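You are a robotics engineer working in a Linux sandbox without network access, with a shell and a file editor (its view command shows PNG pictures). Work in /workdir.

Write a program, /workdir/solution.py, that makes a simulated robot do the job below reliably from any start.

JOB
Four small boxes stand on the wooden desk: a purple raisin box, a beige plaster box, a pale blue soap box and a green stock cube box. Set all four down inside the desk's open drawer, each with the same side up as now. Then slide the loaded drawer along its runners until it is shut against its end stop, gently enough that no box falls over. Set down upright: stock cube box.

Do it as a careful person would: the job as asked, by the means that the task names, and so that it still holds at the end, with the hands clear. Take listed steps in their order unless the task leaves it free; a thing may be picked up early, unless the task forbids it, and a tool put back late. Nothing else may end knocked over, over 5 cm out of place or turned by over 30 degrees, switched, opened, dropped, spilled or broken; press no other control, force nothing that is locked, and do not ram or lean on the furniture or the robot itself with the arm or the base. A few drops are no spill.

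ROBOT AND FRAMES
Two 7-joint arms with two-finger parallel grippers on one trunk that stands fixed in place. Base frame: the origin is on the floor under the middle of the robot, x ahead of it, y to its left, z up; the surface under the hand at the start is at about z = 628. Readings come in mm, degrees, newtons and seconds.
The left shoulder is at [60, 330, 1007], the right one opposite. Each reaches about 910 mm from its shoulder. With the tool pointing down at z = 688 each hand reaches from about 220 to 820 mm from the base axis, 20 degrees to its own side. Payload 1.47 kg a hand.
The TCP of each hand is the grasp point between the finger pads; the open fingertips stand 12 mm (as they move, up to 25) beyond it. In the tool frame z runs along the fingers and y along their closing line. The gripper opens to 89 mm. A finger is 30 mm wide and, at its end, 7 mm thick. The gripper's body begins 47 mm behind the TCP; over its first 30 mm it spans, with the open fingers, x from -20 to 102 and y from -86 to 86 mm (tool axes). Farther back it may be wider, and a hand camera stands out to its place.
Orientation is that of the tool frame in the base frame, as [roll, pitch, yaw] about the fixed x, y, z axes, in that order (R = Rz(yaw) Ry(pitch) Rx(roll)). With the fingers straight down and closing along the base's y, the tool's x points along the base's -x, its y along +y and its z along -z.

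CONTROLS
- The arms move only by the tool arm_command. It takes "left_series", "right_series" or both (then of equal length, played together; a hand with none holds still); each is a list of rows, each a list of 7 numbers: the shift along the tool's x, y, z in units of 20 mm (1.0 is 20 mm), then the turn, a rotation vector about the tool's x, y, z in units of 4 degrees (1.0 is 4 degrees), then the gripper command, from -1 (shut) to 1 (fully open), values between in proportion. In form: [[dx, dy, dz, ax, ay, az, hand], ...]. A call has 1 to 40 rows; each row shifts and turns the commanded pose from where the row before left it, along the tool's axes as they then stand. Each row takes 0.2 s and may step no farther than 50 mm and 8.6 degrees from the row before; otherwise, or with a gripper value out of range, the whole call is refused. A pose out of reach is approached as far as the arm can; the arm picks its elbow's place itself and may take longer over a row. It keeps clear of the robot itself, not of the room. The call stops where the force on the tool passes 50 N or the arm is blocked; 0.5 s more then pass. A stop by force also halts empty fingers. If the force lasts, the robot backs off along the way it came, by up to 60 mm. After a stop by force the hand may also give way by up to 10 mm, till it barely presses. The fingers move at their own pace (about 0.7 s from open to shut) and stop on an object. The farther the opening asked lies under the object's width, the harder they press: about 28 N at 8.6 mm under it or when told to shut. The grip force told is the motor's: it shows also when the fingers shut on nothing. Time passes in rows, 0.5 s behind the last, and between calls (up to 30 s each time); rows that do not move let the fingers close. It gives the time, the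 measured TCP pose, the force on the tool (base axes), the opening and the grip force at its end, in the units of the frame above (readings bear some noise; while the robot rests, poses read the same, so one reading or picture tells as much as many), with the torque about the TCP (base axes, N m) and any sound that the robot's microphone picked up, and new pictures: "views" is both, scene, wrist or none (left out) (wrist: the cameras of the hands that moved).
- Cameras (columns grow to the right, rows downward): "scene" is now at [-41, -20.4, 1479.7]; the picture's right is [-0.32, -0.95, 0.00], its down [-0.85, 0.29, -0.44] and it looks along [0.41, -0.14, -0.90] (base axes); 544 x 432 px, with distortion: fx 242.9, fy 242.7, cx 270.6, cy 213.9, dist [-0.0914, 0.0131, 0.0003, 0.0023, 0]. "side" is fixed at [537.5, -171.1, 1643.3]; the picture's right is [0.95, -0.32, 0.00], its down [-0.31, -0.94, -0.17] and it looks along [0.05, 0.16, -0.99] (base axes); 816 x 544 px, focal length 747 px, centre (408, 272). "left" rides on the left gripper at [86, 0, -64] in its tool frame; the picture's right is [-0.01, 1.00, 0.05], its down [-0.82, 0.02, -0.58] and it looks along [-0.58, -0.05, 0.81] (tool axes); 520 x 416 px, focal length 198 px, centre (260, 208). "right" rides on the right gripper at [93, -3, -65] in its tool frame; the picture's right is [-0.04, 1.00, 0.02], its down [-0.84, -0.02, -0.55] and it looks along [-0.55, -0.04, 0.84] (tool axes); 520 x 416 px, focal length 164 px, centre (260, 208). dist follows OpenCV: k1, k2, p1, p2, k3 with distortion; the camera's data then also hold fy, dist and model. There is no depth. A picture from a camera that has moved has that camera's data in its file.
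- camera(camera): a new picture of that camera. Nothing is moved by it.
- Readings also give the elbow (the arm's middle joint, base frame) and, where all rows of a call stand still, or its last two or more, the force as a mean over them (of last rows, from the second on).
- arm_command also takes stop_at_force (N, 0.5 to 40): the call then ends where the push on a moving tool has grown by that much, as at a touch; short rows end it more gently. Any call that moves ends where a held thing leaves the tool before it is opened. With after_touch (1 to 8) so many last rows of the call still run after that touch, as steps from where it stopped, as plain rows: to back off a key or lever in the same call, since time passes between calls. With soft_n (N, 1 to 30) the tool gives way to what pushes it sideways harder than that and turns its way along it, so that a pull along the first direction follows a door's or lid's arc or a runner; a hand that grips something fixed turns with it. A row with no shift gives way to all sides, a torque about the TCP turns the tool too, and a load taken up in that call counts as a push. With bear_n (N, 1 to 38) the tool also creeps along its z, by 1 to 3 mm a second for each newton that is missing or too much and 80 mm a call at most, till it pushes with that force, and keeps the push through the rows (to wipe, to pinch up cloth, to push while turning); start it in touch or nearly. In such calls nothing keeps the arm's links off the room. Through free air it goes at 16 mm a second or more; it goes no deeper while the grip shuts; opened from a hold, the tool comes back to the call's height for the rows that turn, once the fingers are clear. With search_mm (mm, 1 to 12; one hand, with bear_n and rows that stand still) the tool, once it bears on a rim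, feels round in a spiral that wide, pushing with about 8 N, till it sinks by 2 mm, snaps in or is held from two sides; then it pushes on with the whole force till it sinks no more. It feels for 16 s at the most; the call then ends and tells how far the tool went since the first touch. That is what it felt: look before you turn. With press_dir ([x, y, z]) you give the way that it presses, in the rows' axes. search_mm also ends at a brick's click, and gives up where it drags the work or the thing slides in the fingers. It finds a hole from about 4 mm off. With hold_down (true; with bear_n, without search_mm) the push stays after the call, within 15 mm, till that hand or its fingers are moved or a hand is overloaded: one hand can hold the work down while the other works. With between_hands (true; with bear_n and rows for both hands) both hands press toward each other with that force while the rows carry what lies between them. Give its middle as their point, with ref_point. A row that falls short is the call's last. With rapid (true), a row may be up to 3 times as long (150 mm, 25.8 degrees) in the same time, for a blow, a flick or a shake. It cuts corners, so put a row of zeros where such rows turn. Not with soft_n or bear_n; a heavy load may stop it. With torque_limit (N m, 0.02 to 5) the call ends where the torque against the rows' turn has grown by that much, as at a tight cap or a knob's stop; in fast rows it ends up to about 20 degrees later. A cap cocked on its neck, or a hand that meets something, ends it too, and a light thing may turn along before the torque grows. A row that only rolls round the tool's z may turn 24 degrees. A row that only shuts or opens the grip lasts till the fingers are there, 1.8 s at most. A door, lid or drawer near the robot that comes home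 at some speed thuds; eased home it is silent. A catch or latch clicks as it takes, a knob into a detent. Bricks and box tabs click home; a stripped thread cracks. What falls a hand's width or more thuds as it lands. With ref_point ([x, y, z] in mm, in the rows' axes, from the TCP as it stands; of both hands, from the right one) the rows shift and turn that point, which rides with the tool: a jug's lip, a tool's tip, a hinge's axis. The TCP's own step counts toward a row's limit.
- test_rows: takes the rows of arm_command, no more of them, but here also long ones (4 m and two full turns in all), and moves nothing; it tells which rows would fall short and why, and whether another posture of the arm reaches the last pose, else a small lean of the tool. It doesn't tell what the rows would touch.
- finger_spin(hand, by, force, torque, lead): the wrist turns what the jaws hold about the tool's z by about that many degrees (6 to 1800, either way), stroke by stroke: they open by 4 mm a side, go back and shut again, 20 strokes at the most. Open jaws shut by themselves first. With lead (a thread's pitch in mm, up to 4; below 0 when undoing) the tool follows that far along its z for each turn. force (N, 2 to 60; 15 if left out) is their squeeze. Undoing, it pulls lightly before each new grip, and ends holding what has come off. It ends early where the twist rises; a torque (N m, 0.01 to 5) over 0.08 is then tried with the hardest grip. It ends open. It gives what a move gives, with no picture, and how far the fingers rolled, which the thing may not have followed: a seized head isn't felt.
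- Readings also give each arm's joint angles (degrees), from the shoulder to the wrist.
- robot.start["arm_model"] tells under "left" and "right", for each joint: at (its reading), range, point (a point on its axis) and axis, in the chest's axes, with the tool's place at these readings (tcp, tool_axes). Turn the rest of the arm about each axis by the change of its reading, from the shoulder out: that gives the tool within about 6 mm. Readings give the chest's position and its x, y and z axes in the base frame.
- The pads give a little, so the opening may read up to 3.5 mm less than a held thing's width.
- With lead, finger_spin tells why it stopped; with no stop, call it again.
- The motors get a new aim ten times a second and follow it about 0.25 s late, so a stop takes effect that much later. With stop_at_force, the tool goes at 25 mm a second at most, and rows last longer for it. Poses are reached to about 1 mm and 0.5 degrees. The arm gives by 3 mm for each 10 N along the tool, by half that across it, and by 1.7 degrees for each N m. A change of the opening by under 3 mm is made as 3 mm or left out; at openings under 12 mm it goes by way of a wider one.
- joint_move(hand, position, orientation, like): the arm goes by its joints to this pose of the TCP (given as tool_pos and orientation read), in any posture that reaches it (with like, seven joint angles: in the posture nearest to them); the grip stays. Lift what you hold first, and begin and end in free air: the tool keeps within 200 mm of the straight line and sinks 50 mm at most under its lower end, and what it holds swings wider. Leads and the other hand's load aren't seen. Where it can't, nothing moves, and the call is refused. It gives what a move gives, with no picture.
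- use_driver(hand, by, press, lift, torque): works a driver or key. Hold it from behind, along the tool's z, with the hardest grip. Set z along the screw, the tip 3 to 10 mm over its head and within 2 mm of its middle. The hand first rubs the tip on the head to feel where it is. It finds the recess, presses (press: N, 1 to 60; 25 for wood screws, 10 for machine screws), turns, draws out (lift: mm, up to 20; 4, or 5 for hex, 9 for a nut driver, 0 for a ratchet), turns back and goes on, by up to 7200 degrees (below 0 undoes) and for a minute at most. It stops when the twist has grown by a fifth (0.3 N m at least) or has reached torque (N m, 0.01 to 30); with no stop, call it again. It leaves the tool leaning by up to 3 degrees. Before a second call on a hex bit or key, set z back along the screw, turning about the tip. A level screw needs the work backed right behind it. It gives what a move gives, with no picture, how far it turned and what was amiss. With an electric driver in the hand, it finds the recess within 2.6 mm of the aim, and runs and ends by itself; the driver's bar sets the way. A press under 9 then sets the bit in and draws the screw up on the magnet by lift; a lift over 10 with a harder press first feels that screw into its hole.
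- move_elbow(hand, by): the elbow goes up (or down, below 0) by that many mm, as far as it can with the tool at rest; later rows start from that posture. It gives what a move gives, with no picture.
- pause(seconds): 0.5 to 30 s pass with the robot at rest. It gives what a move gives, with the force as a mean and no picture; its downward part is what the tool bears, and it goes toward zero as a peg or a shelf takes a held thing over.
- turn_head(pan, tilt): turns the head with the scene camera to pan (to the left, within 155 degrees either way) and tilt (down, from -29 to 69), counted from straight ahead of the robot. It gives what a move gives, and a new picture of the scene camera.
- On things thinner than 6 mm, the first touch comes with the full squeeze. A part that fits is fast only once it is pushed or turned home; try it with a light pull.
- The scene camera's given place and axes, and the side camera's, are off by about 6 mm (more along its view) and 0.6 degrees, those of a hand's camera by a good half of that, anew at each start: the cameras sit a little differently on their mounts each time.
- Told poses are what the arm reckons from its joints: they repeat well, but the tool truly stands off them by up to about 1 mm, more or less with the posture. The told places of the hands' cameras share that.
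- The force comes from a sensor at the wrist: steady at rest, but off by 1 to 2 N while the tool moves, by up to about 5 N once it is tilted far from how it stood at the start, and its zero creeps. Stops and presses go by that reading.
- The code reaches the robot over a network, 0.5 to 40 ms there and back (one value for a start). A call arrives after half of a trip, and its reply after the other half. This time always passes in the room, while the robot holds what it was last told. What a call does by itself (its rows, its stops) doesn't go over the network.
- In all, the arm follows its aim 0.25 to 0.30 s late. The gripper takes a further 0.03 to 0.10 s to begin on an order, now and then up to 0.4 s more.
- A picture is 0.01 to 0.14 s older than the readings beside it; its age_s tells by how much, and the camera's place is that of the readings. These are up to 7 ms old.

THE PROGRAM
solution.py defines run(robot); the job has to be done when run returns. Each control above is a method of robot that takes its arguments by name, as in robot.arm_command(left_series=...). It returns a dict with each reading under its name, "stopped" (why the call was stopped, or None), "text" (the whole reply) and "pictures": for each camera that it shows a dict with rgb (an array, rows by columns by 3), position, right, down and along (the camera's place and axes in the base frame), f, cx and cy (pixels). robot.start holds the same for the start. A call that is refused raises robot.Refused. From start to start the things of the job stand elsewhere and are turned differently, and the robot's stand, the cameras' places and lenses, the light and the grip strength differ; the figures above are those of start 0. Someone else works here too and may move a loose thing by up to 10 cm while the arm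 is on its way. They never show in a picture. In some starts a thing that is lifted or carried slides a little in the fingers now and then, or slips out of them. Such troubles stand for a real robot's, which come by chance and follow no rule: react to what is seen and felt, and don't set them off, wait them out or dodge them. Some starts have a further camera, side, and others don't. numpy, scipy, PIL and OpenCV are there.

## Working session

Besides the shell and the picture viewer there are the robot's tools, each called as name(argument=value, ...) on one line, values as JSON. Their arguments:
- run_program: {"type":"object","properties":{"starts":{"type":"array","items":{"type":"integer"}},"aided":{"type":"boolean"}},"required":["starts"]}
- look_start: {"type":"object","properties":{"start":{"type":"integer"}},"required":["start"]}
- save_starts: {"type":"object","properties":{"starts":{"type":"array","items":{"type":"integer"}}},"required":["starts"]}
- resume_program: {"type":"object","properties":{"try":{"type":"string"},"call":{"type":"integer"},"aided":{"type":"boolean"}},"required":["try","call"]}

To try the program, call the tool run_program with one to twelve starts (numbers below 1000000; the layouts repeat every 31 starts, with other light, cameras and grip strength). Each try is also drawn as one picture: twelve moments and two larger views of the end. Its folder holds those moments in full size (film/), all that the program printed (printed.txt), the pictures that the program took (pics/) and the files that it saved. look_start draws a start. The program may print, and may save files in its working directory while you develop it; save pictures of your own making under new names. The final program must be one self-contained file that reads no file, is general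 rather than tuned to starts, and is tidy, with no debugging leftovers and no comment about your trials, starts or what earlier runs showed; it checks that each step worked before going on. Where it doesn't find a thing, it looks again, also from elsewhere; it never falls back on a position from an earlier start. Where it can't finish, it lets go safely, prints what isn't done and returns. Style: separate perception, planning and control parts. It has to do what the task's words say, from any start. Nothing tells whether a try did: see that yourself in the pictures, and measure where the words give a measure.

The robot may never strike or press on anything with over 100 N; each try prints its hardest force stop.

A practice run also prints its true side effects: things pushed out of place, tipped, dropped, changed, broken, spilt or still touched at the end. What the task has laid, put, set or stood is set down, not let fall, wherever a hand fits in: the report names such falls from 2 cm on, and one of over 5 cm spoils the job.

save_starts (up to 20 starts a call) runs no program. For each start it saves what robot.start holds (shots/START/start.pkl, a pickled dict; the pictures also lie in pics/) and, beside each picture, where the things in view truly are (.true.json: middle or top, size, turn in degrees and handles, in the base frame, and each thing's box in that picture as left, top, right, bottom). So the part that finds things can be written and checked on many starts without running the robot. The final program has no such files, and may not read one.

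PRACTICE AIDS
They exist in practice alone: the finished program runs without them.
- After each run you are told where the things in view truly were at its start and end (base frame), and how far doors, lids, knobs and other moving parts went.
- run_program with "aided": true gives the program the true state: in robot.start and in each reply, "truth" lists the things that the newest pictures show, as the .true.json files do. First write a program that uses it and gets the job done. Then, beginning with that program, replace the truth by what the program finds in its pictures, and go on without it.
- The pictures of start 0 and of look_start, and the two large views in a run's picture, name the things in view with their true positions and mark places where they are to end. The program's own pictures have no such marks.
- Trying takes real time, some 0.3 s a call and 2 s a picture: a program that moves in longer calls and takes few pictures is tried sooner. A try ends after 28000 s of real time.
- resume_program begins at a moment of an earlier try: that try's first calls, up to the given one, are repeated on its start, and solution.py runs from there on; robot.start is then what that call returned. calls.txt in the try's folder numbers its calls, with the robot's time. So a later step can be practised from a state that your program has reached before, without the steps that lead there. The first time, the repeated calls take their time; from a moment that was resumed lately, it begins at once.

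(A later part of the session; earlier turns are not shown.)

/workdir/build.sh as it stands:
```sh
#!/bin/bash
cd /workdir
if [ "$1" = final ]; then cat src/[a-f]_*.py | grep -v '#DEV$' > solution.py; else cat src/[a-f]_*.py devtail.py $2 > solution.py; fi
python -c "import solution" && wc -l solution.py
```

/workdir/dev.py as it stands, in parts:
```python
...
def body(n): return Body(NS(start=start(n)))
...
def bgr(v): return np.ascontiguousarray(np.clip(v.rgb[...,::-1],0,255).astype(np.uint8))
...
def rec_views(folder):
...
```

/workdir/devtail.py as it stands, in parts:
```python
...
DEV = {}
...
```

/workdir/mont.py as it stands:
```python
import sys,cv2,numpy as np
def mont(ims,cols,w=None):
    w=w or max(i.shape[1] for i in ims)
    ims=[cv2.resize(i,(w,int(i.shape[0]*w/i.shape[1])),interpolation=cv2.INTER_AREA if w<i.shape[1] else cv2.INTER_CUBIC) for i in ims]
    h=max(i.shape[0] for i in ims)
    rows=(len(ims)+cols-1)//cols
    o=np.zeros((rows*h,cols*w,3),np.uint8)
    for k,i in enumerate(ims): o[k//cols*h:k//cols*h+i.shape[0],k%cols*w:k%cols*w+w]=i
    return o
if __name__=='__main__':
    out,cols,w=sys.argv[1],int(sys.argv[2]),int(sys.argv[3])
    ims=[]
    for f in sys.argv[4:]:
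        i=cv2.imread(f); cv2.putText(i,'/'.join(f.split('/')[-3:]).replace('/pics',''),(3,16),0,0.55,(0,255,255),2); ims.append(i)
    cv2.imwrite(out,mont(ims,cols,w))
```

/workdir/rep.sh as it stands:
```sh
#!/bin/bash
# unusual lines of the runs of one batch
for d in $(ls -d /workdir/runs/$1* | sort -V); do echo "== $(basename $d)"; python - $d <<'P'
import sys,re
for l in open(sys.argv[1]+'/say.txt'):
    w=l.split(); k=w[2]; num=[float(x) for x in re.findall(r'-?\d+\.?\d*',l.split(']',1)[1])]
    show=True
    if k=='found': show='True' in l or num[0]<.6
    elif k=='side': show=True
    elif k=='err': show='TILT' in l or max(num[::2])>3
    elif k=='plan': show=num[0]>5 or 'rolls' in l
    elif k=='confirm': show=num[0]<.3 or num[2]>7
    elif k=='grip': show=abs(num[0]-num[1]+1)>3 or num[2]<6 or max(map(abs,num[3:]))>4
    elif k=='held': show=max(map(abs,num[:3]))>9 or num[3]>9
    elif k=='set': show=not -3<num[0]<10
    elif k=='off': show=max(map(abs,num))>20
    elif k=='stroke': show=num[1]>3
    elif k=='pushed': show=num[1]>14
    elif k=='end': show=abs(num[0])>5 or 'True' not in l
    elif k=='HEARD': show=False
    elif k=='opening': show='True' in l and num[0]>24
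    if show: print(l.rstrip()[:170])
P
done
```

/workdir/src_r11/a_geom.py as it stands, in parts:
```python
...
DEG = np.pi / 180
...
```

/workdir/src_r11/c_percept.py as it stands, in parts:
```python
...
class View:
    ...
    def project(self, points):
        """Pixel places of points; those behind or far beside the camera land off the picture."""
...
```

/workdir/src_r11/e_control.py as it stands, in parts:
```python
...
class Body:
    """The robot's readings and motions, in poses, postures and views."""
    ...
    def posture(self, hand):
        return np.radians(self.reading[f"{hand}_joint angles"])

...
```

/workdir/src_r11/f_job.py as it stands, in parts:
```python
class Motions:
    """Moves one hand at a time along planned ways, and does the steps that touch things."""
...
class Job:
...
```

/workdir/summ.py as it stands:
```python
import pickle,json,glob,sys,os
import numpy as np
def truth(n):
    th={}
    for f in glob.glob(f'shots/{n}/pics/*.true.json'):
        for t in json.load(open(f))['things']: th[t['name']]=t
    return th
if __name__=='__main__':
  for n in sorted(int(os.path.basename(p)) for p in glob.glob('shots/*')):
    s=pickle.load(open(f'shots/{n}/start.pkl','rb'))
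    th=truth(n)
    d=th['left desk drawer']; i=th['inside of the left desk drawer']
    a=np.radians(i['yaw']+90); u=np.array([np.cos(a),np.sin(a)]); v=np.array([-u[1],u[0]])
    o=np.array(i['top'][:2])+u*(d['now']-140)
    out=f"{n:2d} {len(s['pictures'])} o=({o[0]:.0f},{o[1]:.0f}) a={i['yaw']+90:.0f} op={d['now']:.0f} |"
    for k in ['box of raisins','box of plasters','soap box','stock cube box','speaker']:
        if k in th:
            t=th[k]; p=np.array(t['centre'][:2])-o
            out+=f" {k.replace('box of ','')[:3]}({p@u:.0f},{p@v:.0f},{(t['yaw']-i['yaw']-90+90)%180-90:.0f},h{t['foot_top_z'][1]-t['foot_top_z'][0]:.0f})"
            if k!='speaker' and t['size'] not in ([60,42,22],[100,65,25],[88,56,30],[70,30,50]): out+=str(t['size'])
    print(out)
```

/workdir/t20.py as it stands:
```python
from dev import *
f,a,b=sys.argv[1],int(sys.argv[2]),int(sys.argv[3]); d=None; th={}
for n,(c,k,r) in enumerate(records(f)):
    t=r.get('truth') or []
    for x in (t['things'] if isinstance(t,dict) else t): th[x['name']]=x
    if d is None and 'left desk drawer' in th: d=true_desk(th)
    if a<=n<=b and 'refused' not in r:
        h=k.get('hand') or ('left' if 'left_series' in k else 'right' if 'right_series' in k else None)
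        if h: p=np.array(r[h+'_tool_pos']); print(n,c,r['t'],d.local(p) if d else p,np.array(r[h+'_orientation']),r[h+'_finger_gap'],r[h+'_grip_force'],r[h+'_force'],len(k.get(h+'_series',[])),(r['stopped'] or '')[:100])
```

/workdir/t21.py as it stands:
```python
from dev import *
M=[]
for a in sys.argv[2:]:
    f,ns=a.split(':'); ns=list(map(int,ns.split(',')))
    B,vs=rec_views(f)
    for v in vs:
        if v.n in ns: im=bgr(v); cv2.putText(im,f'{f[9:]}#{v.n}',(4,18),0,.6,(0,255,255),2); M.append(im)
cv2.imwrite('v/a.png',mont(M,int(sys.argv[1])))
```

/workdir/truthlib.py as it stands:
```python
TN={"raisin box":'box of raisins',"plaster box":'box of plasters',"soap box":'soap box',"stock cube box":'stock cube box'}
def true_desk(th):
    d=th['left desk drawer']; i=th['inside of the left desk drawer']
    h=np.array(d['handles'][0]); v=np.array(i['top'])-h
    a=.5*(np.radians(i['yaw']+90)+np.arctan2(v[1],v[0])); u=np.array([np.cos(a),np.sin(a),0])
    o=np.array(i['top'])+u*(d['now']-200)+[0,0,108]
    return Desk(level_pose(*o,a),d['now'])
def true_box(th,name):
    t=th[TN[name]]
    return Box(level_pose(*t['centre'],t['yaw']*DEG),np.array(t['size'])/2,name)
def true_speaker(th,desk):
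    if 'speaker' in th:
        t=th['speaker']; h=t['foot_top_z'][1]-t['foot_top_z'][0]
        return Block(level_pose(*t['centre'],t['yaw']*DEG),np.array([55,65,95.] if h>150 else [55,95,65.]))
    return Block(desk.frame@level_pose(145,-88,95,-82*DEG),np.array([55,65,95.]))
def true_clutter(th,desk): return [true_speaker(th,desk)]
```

View /workdir/v/a.png

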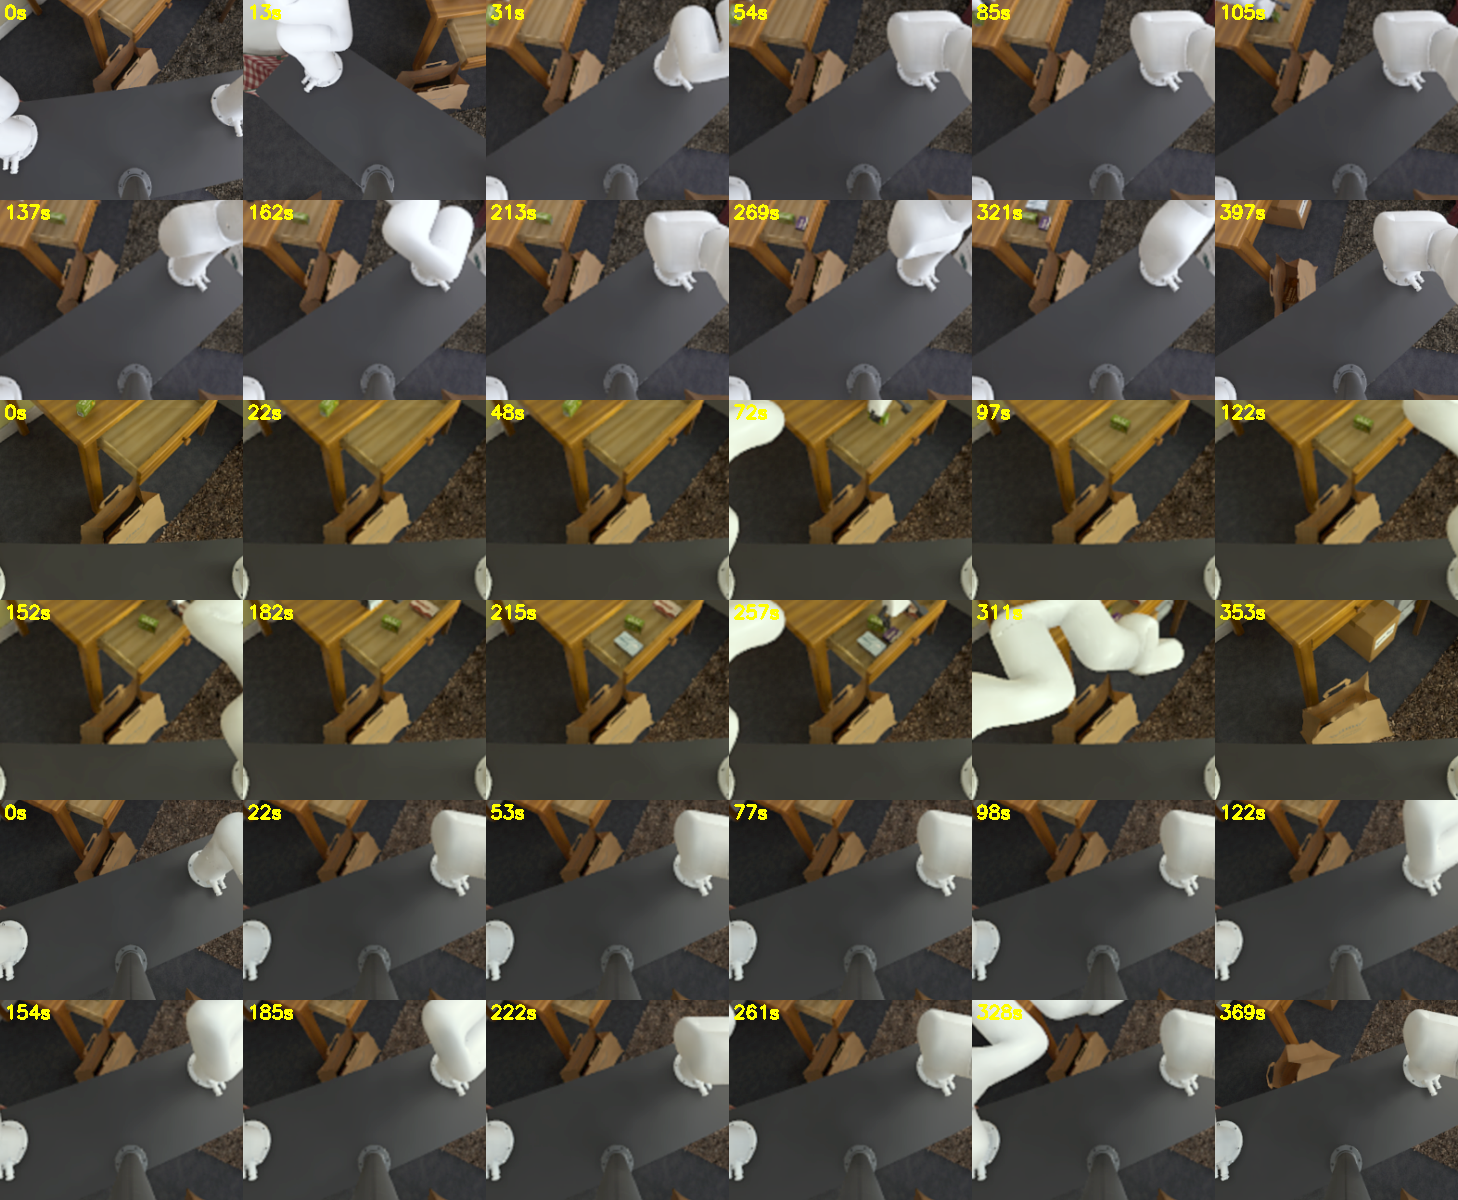

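```bash
cd /workdir && cat > devexp.py <<'P'

_swing, _slide = Body.swing, Body.slide
def bag(body, tag):
    r = body.robot; out = []
    for i in range(4 if 'im' in DEV else 1):
        if i: r.pause(seconds=25)
        im = np.asarray(r.camera(camera='scene')['pictures']['scene']['rgb'])[215:258, 245:320].astype(np.float32)
        DEV.setdefault('ims', []).append(im)
        im = cv2.GaussianBlur(im, (0, 0), 1.2); out.append(round(float(np.abs(im - DEV.get('im', im)).mean()), 1)); DEV['im'] = im
    print(tag, out)
    cv2.imwrite('bags.png', np.hstack(DEV['ims'])[..., ::-1])
def swing(self, hand, q):
    a = self.posture(hand); n = int(np.abs((q - a) * (1, 1, .6, .8, .4, .4, .2)).max() / (6 * DEG)) + 1
    for p in np.linspace(a, q, n + 1)[1:]:
        s = _swing(self, hand, p)
        if s: return s
Body.swing = swing
def slide(self, hand, *a, **k):
    s = _slide(self, hand, *a, **k)
    if DEV.get('push'): bag(self, 'slide')
    return s
Body.slide = slide
_push, _choose = Motions.push, Job.choose_hands
def push(self, stroke):
    bag(self.body, 'before'); DEV['push'] = True; r = _push(self, stroke); DEV['push'] = False; return r
def choose(self):
    self.body.robot.turn_head(pan=0, tilt=65); bag(self.body, 'first'); _choose(self)
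Motions.push, Job.choose_hands = push, choose
P
./build.sh dev devexp.py
```

```text
2541 solution.py
```

run_program(starts=[147,209], aided=true)

```text
start 147: the program ran to its end; ended at 1607 s after 869 calls; force stops 0; side effects: kraft bag was pushed out of place; picture: runs/021_start147/film.png
truly, at the start (base frame, mm): box of raisins middle [763.0, 125.0, 755.0], turned 67.0 degrees; inside of the left desk drawer top [651.0, -101.0, 636.0], turned -46.0 degrees; box of plasters middle [699.0, 46.0, 756.0], turned 48.0 degrees; soap box middle [703.0, -61.0, 759.0], turned 44.0 degrees; stock cube box middle [595.0, 102.0, 769.0], turned 151.0 degrees; left desk drawer middle [645.0, -107.0, 651.0], slid to 200.0 (shut 0.0, open 300.0); living room door lever middle [152.0, 744.0, 1024.0], turned to -0.0 degrees (shut 0.0, open 40.0); speaker middle [816.0, -63.0, 839.0], turned -38.0 degrees; storage box lid middle [962.0, -192.0, 900.0], turned -46.0 degrees
truly, at the end (base frame, mm): box of raisins middle [634.0, 36.0, 647.0], turned -46.0 degrees; box of plasters middle [805.0, -84.0, 648.0], turned 89.0 degrees; soap box middle [748.0, 19.0, 651.0], turned 44.0 degrees; stock cube box middle [687.0, 81.0, 661.0], turned 44.0 degrees; left desk drawer middle [789.0, 32.0, 651.0], slid to -0.0 (shut 0.0, open 300.0); living room door lever middle [152.0, 744.0, 1024.0], turned to -0.0 degrees (shut 0.0, open 40.0)
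truly, parts that move: left desk drawer slides from 0 (shut) to 300 (open) mm: 200 at the start, -0 to 200 on the way, -0 at the end; living room door lever turns from 0 (shut) to 40 (open) degrees: -0 at the start, -0 to -0 on the way, -0 at the end
first [0.0]
[ WARN:0@58.287] global loadsave.cpp:1063 imwrite_ Unsupported depth image for selected encoder is fallbacked to CV_8U.
Looking again, as the soap box slipped out of the fingers.
Looking again, as the soap box does not show where it was expected.
Looking again, as the soap box does not show where it was expected.
Looking again, as the fingers did not close on the soap box as expected.
Looking again, as something is in the way of the soap box.
Looking again, as the soap box does not show where it was expected.
before [99.8, 1.4, 1.7, 1.2]
slide [1.5, 2.6, 1.0, 1.0]
slide [19.5, 1.5, 1.6, 1.9]
slide [65.9, 2.1, 1.3, 1.5]
slide [1.1, 2.6, 2.5, 2.2]
slide [1.8, 1.7, 1.2, 2.4]
slide [2.4, 1.7, 4.3, 2.1]
All four boxes are in the shut drawer.

start 209: the program ran to its end; ended at 954 s after 355 calls; force stops 0; side effects: kraft bag was pushed out of place; picture: runs/021_start209/film.png
truly, at the start (base frame, mm): box of raisins middle [763.0, 125.0, 755.0], turned 67.0 degrees; inside of the left desk drawer top [651.0, -101.0, 636.0], turned -46.0 degrees; box of plasters middle [699.0, 46.0, 756.0], turned 48.0 degrees; soap box middle [703.0, -61.0, 759.0], turned 44.0 degrees; stock cube box middle [595.0, 102.0, 769.0], turned 151.0 degrees; left desk drawer middle [645.0, -107.0, 651.0], slid to 200.0 (shut 0.0, open 300.0); speaker middle [816.0, -63.0, 839.0], turned -38.0 degrees
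truly, at the end (base frame, mm): box of raisins middle [687.0, -19.0, 647.0], turned -46.0 degrees; box of plasters middle [655.0, 68.0, 648.0], turned -1.0 degrees; soap box middle [807.0, -100.0, 651.0], turned 44.0 degrees; stock cube box middle [744.0, 24.0, 661.0], turned 44.0 degrees; left desk drawer middle [789.0, 32.0, 651.0], slid to -0.0 (shut 0.0, open 300.0)
truly, parts that move: left desk drawer slides from 0 (shut) to 300 (open) mm: 200 at the start, -0 to 200 on the way, -0 at the end
first [0.0]
[ WARN:0@15.599] global loadsave.cpp:1063 imwrite_ Unsupported depth image for selected encoder is fallbacked to CV_8U.
before [85.6, 1.8, 1.2, 1.4]
slide [2.3, 1.2, 1.6, 1.7]
slide [18.1, 1.6, 1.9, 1.6]
slide [57.7, 1.1, 1.4, 1.2]
slide [1.6, 1.7, 1.1, 1.6]
slide [1.6, 1.2, 1.5, 1.4]
slide [1.5, 1.4, 1.5, 1.8]
All four boxes are in the shut drawer.
```

```bash
cd /workdir && ./build.sh dev && python - <<'P'
import cv2,glob,numpy as np
from mont import mont
M=[]
for s in (147,209):
  fs=sorted(glob.glob(f'runs/021_start{s}/pics/*_scene.png'),key=lambda f:int(f.split('/')[-1].split('_')[0])); print(len(fs),[f.split('/')[-1][:-10] for f in fs])
  for f in sorted(glob.glob(f'runs/021_start{s}/film/*.png')):
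    im=cv2.imread(f); h,w=im.shape[:2]
    c=np.ascontiguousarray(im[int(h*.4):int(h*.85),int(w*.3):int(w*.68)]); c=(255*(c/255)**.7).astype(np.uint8)
    cv2.putText(c,f.split('/')[-1][3:-4],(4,18),0,.6,(0,255,255),2); M.append(c)
cv2.imwrite('v/a.png',mont(M,6))
P
./rep.sh 021_start147
```

```text
2513 solution.py
37 ['000', '001', '003', '004', '006', '007', '009', '010', '011', '840', '842', '844', '846', '848', '850', '852', '854', '856', '858', '860', '862', '865', '867', '869', '871', '873', '875', '877', '879', '881', '883', '885', '887', '889', '891', '893', '895']
31 ['000', '001', '002', '312', '315', '318', '321', '323', '326', '329', '331', '333', '335', '337', '339', '342', '344', '346', '348', '350', '352', '354', '356', '358', '360', '362', '364', '366', '368', '370', '372']
== 021_start147
[0 #0] desk 0.73 0.19 90 [ 568.6 1048.1  740.4    1.3  197.4]
[0 #0] desk 0.76 0.0 69 [470.  990.  740.    2.3 100. ]
[0 #0] desk 0.82 0.12 127 [459.1 845.  740.1   0.6  55.8]
[0 #0] desk 0.79 0.06 146 [470.3 920.6 740.    0.8 117.4]
[16 #9] desk 1.78 0.78 416 [ 655.  -103.5  741.     0.8  202.9]
[16 #9] desk 0.94 0.1 191 [442.2 864.9 740.    0.6  51.6]
[16 #9] desk 0.93 0.23 82 [594.3 958.9 739.5   1.7 101.7]
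[16 #9] desk 1.25 0.57 207 [819.4 459.6 739.5  -0.8   9.1]
[328 #247] STOP arm_command stopped in row 4 (right hand): the held thing left the tool; the commanded pose is now the measured one
[328 #247] TROUBLE the soap box slipped out of the fingers
[379 #301] found soap box False 0.23 409 [56.8  0.6 27.9] [88.3 30.5 55.8] 0
[379 #301] found soap box False 0.15 440 [53.8  0.5 44.4] [56.2 30.5 88.8] 0
[379 #301] found soap box False 0.1 344 [-66.5  28.  -93.2] [87.9 56.  30. ] 0
[379 #301] found soap box False 0.26 314 [-73.9  24.4 -79.5] [89.5 29.9 56.8] 0
[379 #301] found soap box False 0.1 339 [-55.4  36.3 -64.2] [56.3 30.  87.9] 0
[379 #301] side soap box [ 0.  0. -1.] [([0, 0, -1], -0.18), ([0, 0, -1], -0.19), ([0, 0, 1], -0.27), ([0, 0, 1], -0.24)]
[379 #301] regrasp
[379 #301] plan soap box right cost 1.0 tilt 14 gap 89 rolls
[423 #321]   held [ 2.4 -2.  -2.7] 93
[433 #328]   err soa 1.0/-0 TILT90
[433 #328] regrasp
[433 #328] plan soap box right cost 3.3 tilt 36 gap 89 rolls
[452 #339]   err soa 1.0/-0 TILT90
[452 #339] TROUBLE the soap box does not show where it was expected
[501 #395] found soap box False 0.17 395 [ 62.8 192.8  14.8] [89.6 56.3 29.7] 0
[501 #395] found soap box False 0.15 371 [ 60.2 193.1  28.4] [89.5 30.2 56.8] 0
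[501 #395] found soap box False 0.2 323 [-72.6  24.3 -92.5] [88.4 56.1 30.1] 0
[501 #395] found soap box False 0.34 311 [-69.6  28.  -78.8] [88.5 30.2 57.1] 0
[501 #395] found soap box False 0.12 312 [-45.9  29.4 -63.5] [56.3 30.  88. ] 0
[501 #395] side soap box [ 0. -1.  0.] [([0, 1, 0], 0.12), ([0, 1, 0], 0.07), ([0, -1, 0], 0.16), ([0, -1, 0], 0.14)]
[501 #395]   err sto 1.7/0 pla 2.6/-0 rai 1.2/-0 soa 1.1/89 TILT90
[501 #395] plan soap box right cost 0.6 tilt 69 gap 89 rolls
[524 #409]   err soa 1.1/89 TILT90
[533 #414] confirm soap box 0.06 48 7.4
[533 #414]   err soa 1.0/89 TILT90
[538 #417] TROUBLE the soap box does not show where it was expected
[586 #472] found soap box False 0.15 400 [ 61.2 193.3  14.8] [88.9 56.3 29.7] 0
[586 #472] found soap box False 0.25 383 [ 62.  193.8  27.6] [86.7 30.5 55.4] 0
[586 #472] found soap box False 0.15 312 [-67.5  22.5 -92.4] [88.2 56.3 30.1] 0
[586 #472] found soap box False 0.13 292 [-48.3  34.2 -79.4] [89.6 30.1 56.3] 0
[586 #472] found soap box False 0.09 310 [-43.7  42.1 -63.1] [56.4 30.  88.8] 0
[586 #472] side soap box [0. 1. 0.] [([0, 1, 0], 0.15), ([0, 1, 0], 0.11), ([0, -1, 0], 0.13), ([0, -1, 0], 0.11)]
[586 #472]   err sto 1.8/0 pla 2.7/-0 rai 1.3/-0 soa 1.1/89 TILT90
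[586 #472] plan soap box right cost 13.6 tilt 56 gap 89 rolls
[607 #482]   err soa 1.0/89 TILT90
[616 #487]   err soa 1.0/89 TILT90
[620 #489] STOP arm_command stopped in row 2 (right hand): the held thing left the tool; the commanded pose is now the measured one
[625 #493] grip 39.1 57.2 0.1 [0.  2.8 0.8]
[630 #496] TROUBLE the fingers did not close on the soap box as expected
[656 #526]   err sto 1.8/-0 pla 2.8/-0 rai 1.3/-0 soa 10.8/-72 TILT90
[656 #526] plan soap box right cost 3.3 tilt 36 gap 89 rolls
[662 #531] confirm soap box 0.7 71 12.9
[662 #531]   err soa 10.8/-72 TILT90
[672 #536] confirm soap box 0.67 21 13.2
[672 #536]   err soa 10.8/-72 TILT90
[685 #541]   held [ 0.5  1.3 -5.9] 177
[692 #543] set 57.0 [-3.5 -0.5  2.5] 56.9
[704 #547]   held [ 0.5  0.7 -5.6] 177
[710 #549] set 56.9 [-2.2  0.9  1.6] 56.9
[712 #550] TROUBLE something is in the way of the soap box
[777 #618] side soap box [ 0.  0. -1.] [([0, 0, -1], -0.14), ([0, 0, -1], -0.14), ([0, 0, 1], -0.21), ([0, 0, 1], -0.2)]
[777 #618]   err sto 1.6/0 pla 2.6/-0 rai 1.2/-0 soa 54.7/-1 TILT177
[777 #618] regrasp
[777 #618] plan soap box right cost 10.9 tilt 11 gap 70 rolls
[792 #625]   err soa 54.8/-1 TILT177
[800 #630]   err soa 54.8/-1 TILT177
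[823 #636]   held [-0.1  7.8  0.1] 89
[834 #643] confirm soap box 0.86 80 10.9
[834 #643]   err soa 8.2/6 TILT90
[834 #643] TROUBLE the soap box does not show where it was expected
[883 #697] found soap box False 0.13 385 [ 58.  213.8  15. ] [89.  55.6 30. ] 0
[883 #697] found soap box False 0.32 377 [ 56.4 218.6  28.3] [85.9 30.2 56.6] 0
[883 #697] found soap box False 0.15 318 [-75.5  21.6 -92.6] [88.3 56.1 30.1] 0
[883 #697] found soap box False 0.37 317 [-76.2  28.8 -79.1] [89.3 30.3 56.9] 0
[883 #697] found soap box False 0.12 331 [-50.3  41.6 -63.5] [56.4 30.  88.3] 0
[883 #697] side soap box [ 0. -1.  0.] [([0, 1, 0], 0.05), ([0, 1, 0], 0.04), ([0, -1, 0], 0.21), ([0, -1, 0], 0.23)]
[883 #697]   err sto 1.6/0 pla 2.6/-0 rai 1.2/-0 soa 0.7/90 TILT90
[883 #697] plan soap box left cost 1.7 tilt 62 gap 89 rolls
[918 #719]   err soa 0.6/90 TILT90
[928 #724]   err soa 0.5/90 TILT90
[1343 #791] end 9.6 1.1 True False
[1425 #792] end 9.7 1.4 True False
```

View /workdir/v/a.png

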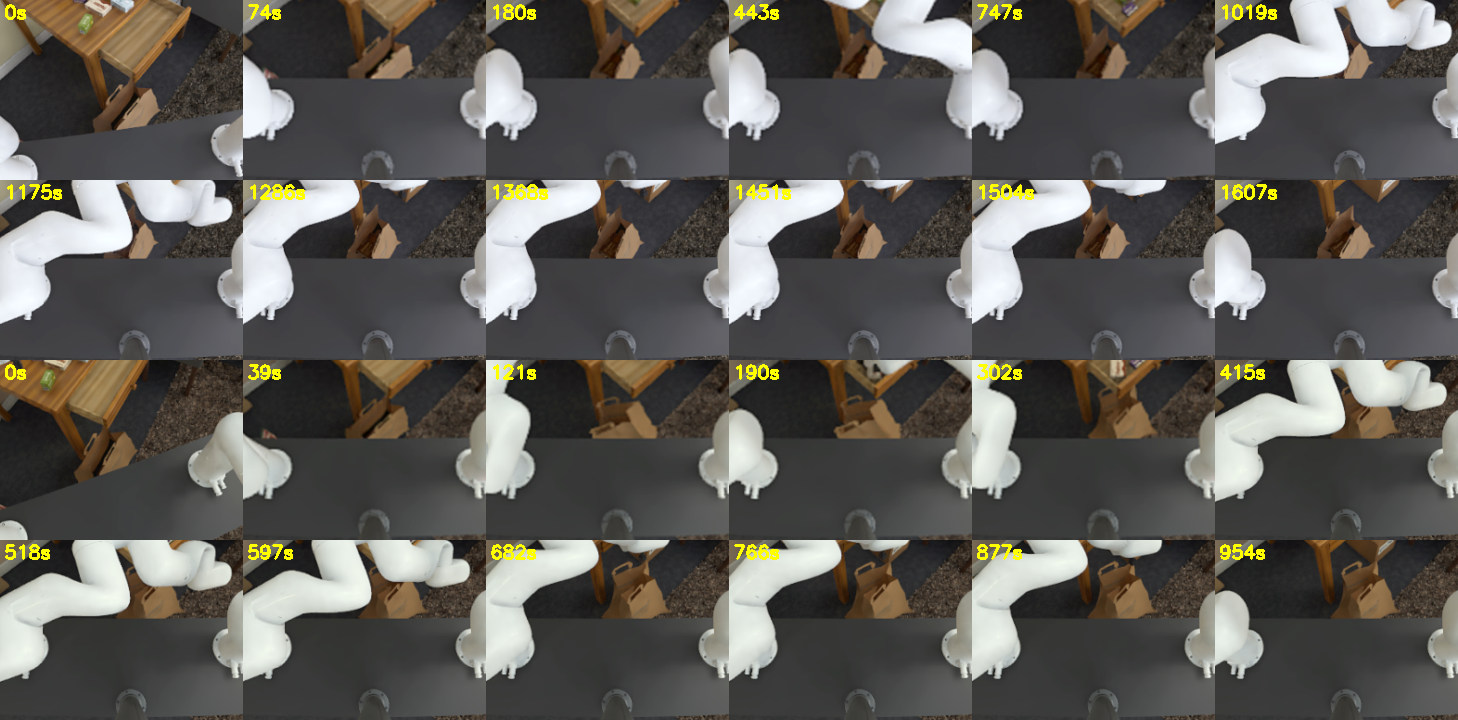

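```bash
cd /workdir && sed -n '/328 #247/,/433 #328/p' runs/021_start147/say.txt | cut -c1-150; python - <<'P'
from dev import *
B,vs=rec_views('021_start147'); M=[]
for v in vs:
    if v.camera!='scene' and (v.n<75 or 247<v.n<=301):
        c=np.array(v.th['soap box']['centre']); p=v.project(c).astype(int); im=np.pad(bgr(v),((60,60),(60,60),(0,0)))
        p=np.clip(p,0,v.size); im=cv2.resize(im[p[1]:p[1]+120,p[0]:p[0]+120],None,fx=2.3,fy=2.3,interpolation=cv2.INTER_CUBIC); cv2.putText(im,f'{v.camera}#{v.n}',(4,18),0,.6,(0,0,255),2); M.append(im)
    if v.n>301: break
cv2.imwrite('v/a.png',mont(M,5))
P
```

```text
[328 #247] STOP arm_command stopped in row 4 (right hand): the held thing left the tool; the commanded pose is now the measured one
[328 #247] TROUBLE the soap box slipped out of the fingers
[346 #265] off [ 9. -0. -9.  0. -0. -0.  0.] True
[379 #301] found soap box False 0.78 430 [58.8 -5.2 15. ] [90.5 57.9 29.9] 0
[379 #301] found soap box False 0.78 431 [58.  -5.2 15. ] [90.4 57.8 29.9] 0
[379 #301] found soap box False 0.23 409 [56.8  0.6 27.9] [88.3 30.5 55.8] 0
[379 #301] found soap box False 0.15 440 [53.8  0.5 44.4] [56.2 30.5 88.8] 0
[379 #301] found soap box False 0.1 344 [-66.5  28.  -93.2] [87.9 56.  30. ] 0
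[379 #301] found soap box False 0.26 314 [-73.9  24.4 -79.5] [89.5 29.9 56.8] 0
[379 #301] found soap box False 0.1 339 [-55.4  36.3 -64.2] [56.3 30.  87.9] 0
[379 #301] side soap box [ 0.  0. -1.] [([0, 0, -1], -0.18), ([0, 0, -1], -0.19), ([0, 0, 1], -0.27), ([0, 0, 1], -0.24)]
[379 #301]   err sto 1.3/0 pla 2.1/-0 rai 0.6/-0 soa 1.8/-0
[379 #301] regrasp
[379 #301] plan soap box right cost 1.0 tilt 14 gap 89 rolls
[403 #311] confirm soap box 0.86 80 1.9
[403 #311]   err soa 1.6/-0
[410 #316] confirm soap box 0.86 80 1.8
[410 #316]   err soa 1.4/-0
[414 #318] grip 55.9 57.8 17.2 [-0.4  0.3 -0.2]
[423 #321]   held [ 2.4 -2.  -2.7] 93
[428 #323] set 2.1 [-0.6  1.4  1.4] 55.9
[433 #328] confirm soap box 0.88 80 7.0
```

View /workdir/v/a.png

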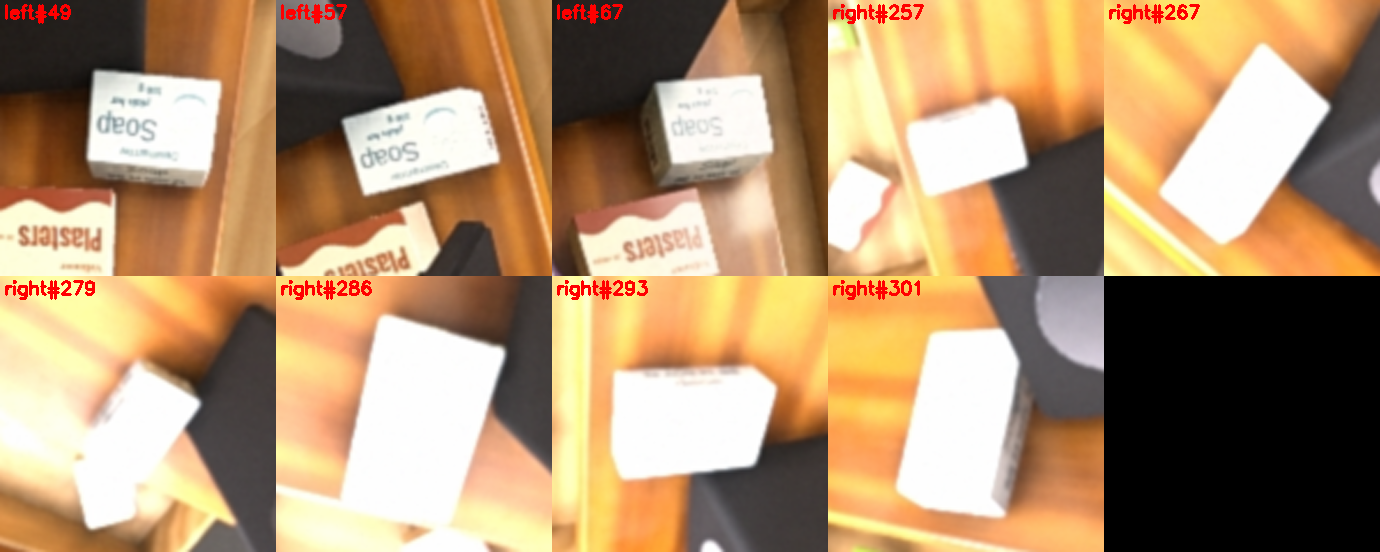

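```bash
cd /workdir && python t20.py 021_start147 526 553 | cut -c1-130; python t21.py 3 021_start147:339,414,487,531,536
```

```text
527 joint_move 658.9 [107.2 140.5 185.1] [-174.5   -5.8   20. ] 88.8 0.0 [-0.7, 0.7, 0.2] 0 
528 joint_move 660.1 [ 88.6 157.4 168.3] [-167.9   14.3  -12.6] 88.8 0.2 [-0.3, 0.8, 0.5] 0 
529 joint_move 661.4 [ 75.9 177.1 174.7] [179.6  36.  -46.5] 88.8 0.0 [-0.4, 1.3, 0.8] 0 
532 arm_command 664.2 [ 75.9 177.  174.9] [179.7  36.  -46.3] 88.8 0.2 [-0.3, 1.2, 0.8] 2 
533 arm_command 665.0 [ 75.7 177.  175.1] [-179.4   36.   -45.7] 88.8 0.0 [-0.1, 1.4, 0.2] 1 
534 arm_command 670.8 [ 74.8 177.2  45.3] [179.7  36.  -46.3] 88.8 0.0 [-0.1, 1.3, 0.6] 26 
537 arm_command 673.7 [ 75.1 177.1  46.2] [179.7  36.  -46. ] 60.8 0.1 [-0.3, 1.3, 0.5] 2 
538 arm_command 675.4 [ 75.2 176.9  46.4] [179.7  36.  -46. ] 56.9 16.2 [-0.3, 0.9, 0.6] 2 
539 arm_command 677.3 [ 75.2 176.9  86.8] [179.7  36.  -46. ] 56.9 16.7 [-0.3, 1.0, -0.7] 5 
540 arm_command 685.0 [-64.6  18.6  99. ] [179.8 -54.1 134.2] 56.9 16.7 [-0.2, 2.4, -0.2] 36 
542 arm_command 690.8 [-64.7  18.9 -19.8] [179.8 -54.1 134.2] 56.9 16.8 [-0.2, 2.0, 0.0] 33 stopped in row 26 (right hand): the fo
543 arm_command 692.0 [-64.6  18.6 -20.3] [179.2 -53.9 134.5] 56.9 16.6 [-3.5, -0.5, 2.5] 24 stopped in row 3 (right hand): the fo
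544 arm_command 695.2 [-62.7  20.2  98.4] [-179.   -54.2  133.5] 56.9 16.5 [-0.4, 2.0, -0.1] 10 
545 arm_command 696.7 [-62.5  19.2  65.6] [-178.9  -54.2  133.5] 56.9 16.5 [-0.4, 2.1, 0.2] 4 
546 arm_command 704.4 [-64.8  12.6  67.7] [179.9 -54.2 134. ] 56.9 16.3 [-0.5, 2.2, -0.1] 36 
548 arm_command 709.0 [-63.8  11.7 -19.8] [179.2 -53.8 134.6] 56.9 16.2 [-0.3, 2.1, 0.9] 27 stopped in row 20 (right hand): the fo
549 arm_command 710.4 [-63.9  11.5 -20.4] [178.6 -53.7 135. ] 56.9 16.1 [-2.2, 0.9, 1.6] 24 stopped in row 4 (right hand): the for
550 arm_command 712.5 [-64.2  13.5  67.9] [-178.9  -54.2  133. ] 56.9 16.5 [-0.5, 2.0, -0.2] 8 
551 arm_command 716.8 [-62.9  12.6 -18. ] [-179.   -54.2  133. ] 56.9 16.1 [-0.7, 2.1, -0.4] 25 stopped in row 19 (right hand): th
552 arm_command 718.5 [-66.1  13.4 -19.2] [-179.4  -54.2  133.3] 67.2 0.1 [-10.4, -2.8, 2.7] 2 
553 arm_command 720.6 [-61.9  11.8  68.8] [-178.9  -54.2  132.9] 69.1 0.1 [-0.3, 1.9, 0.7] 8 
```

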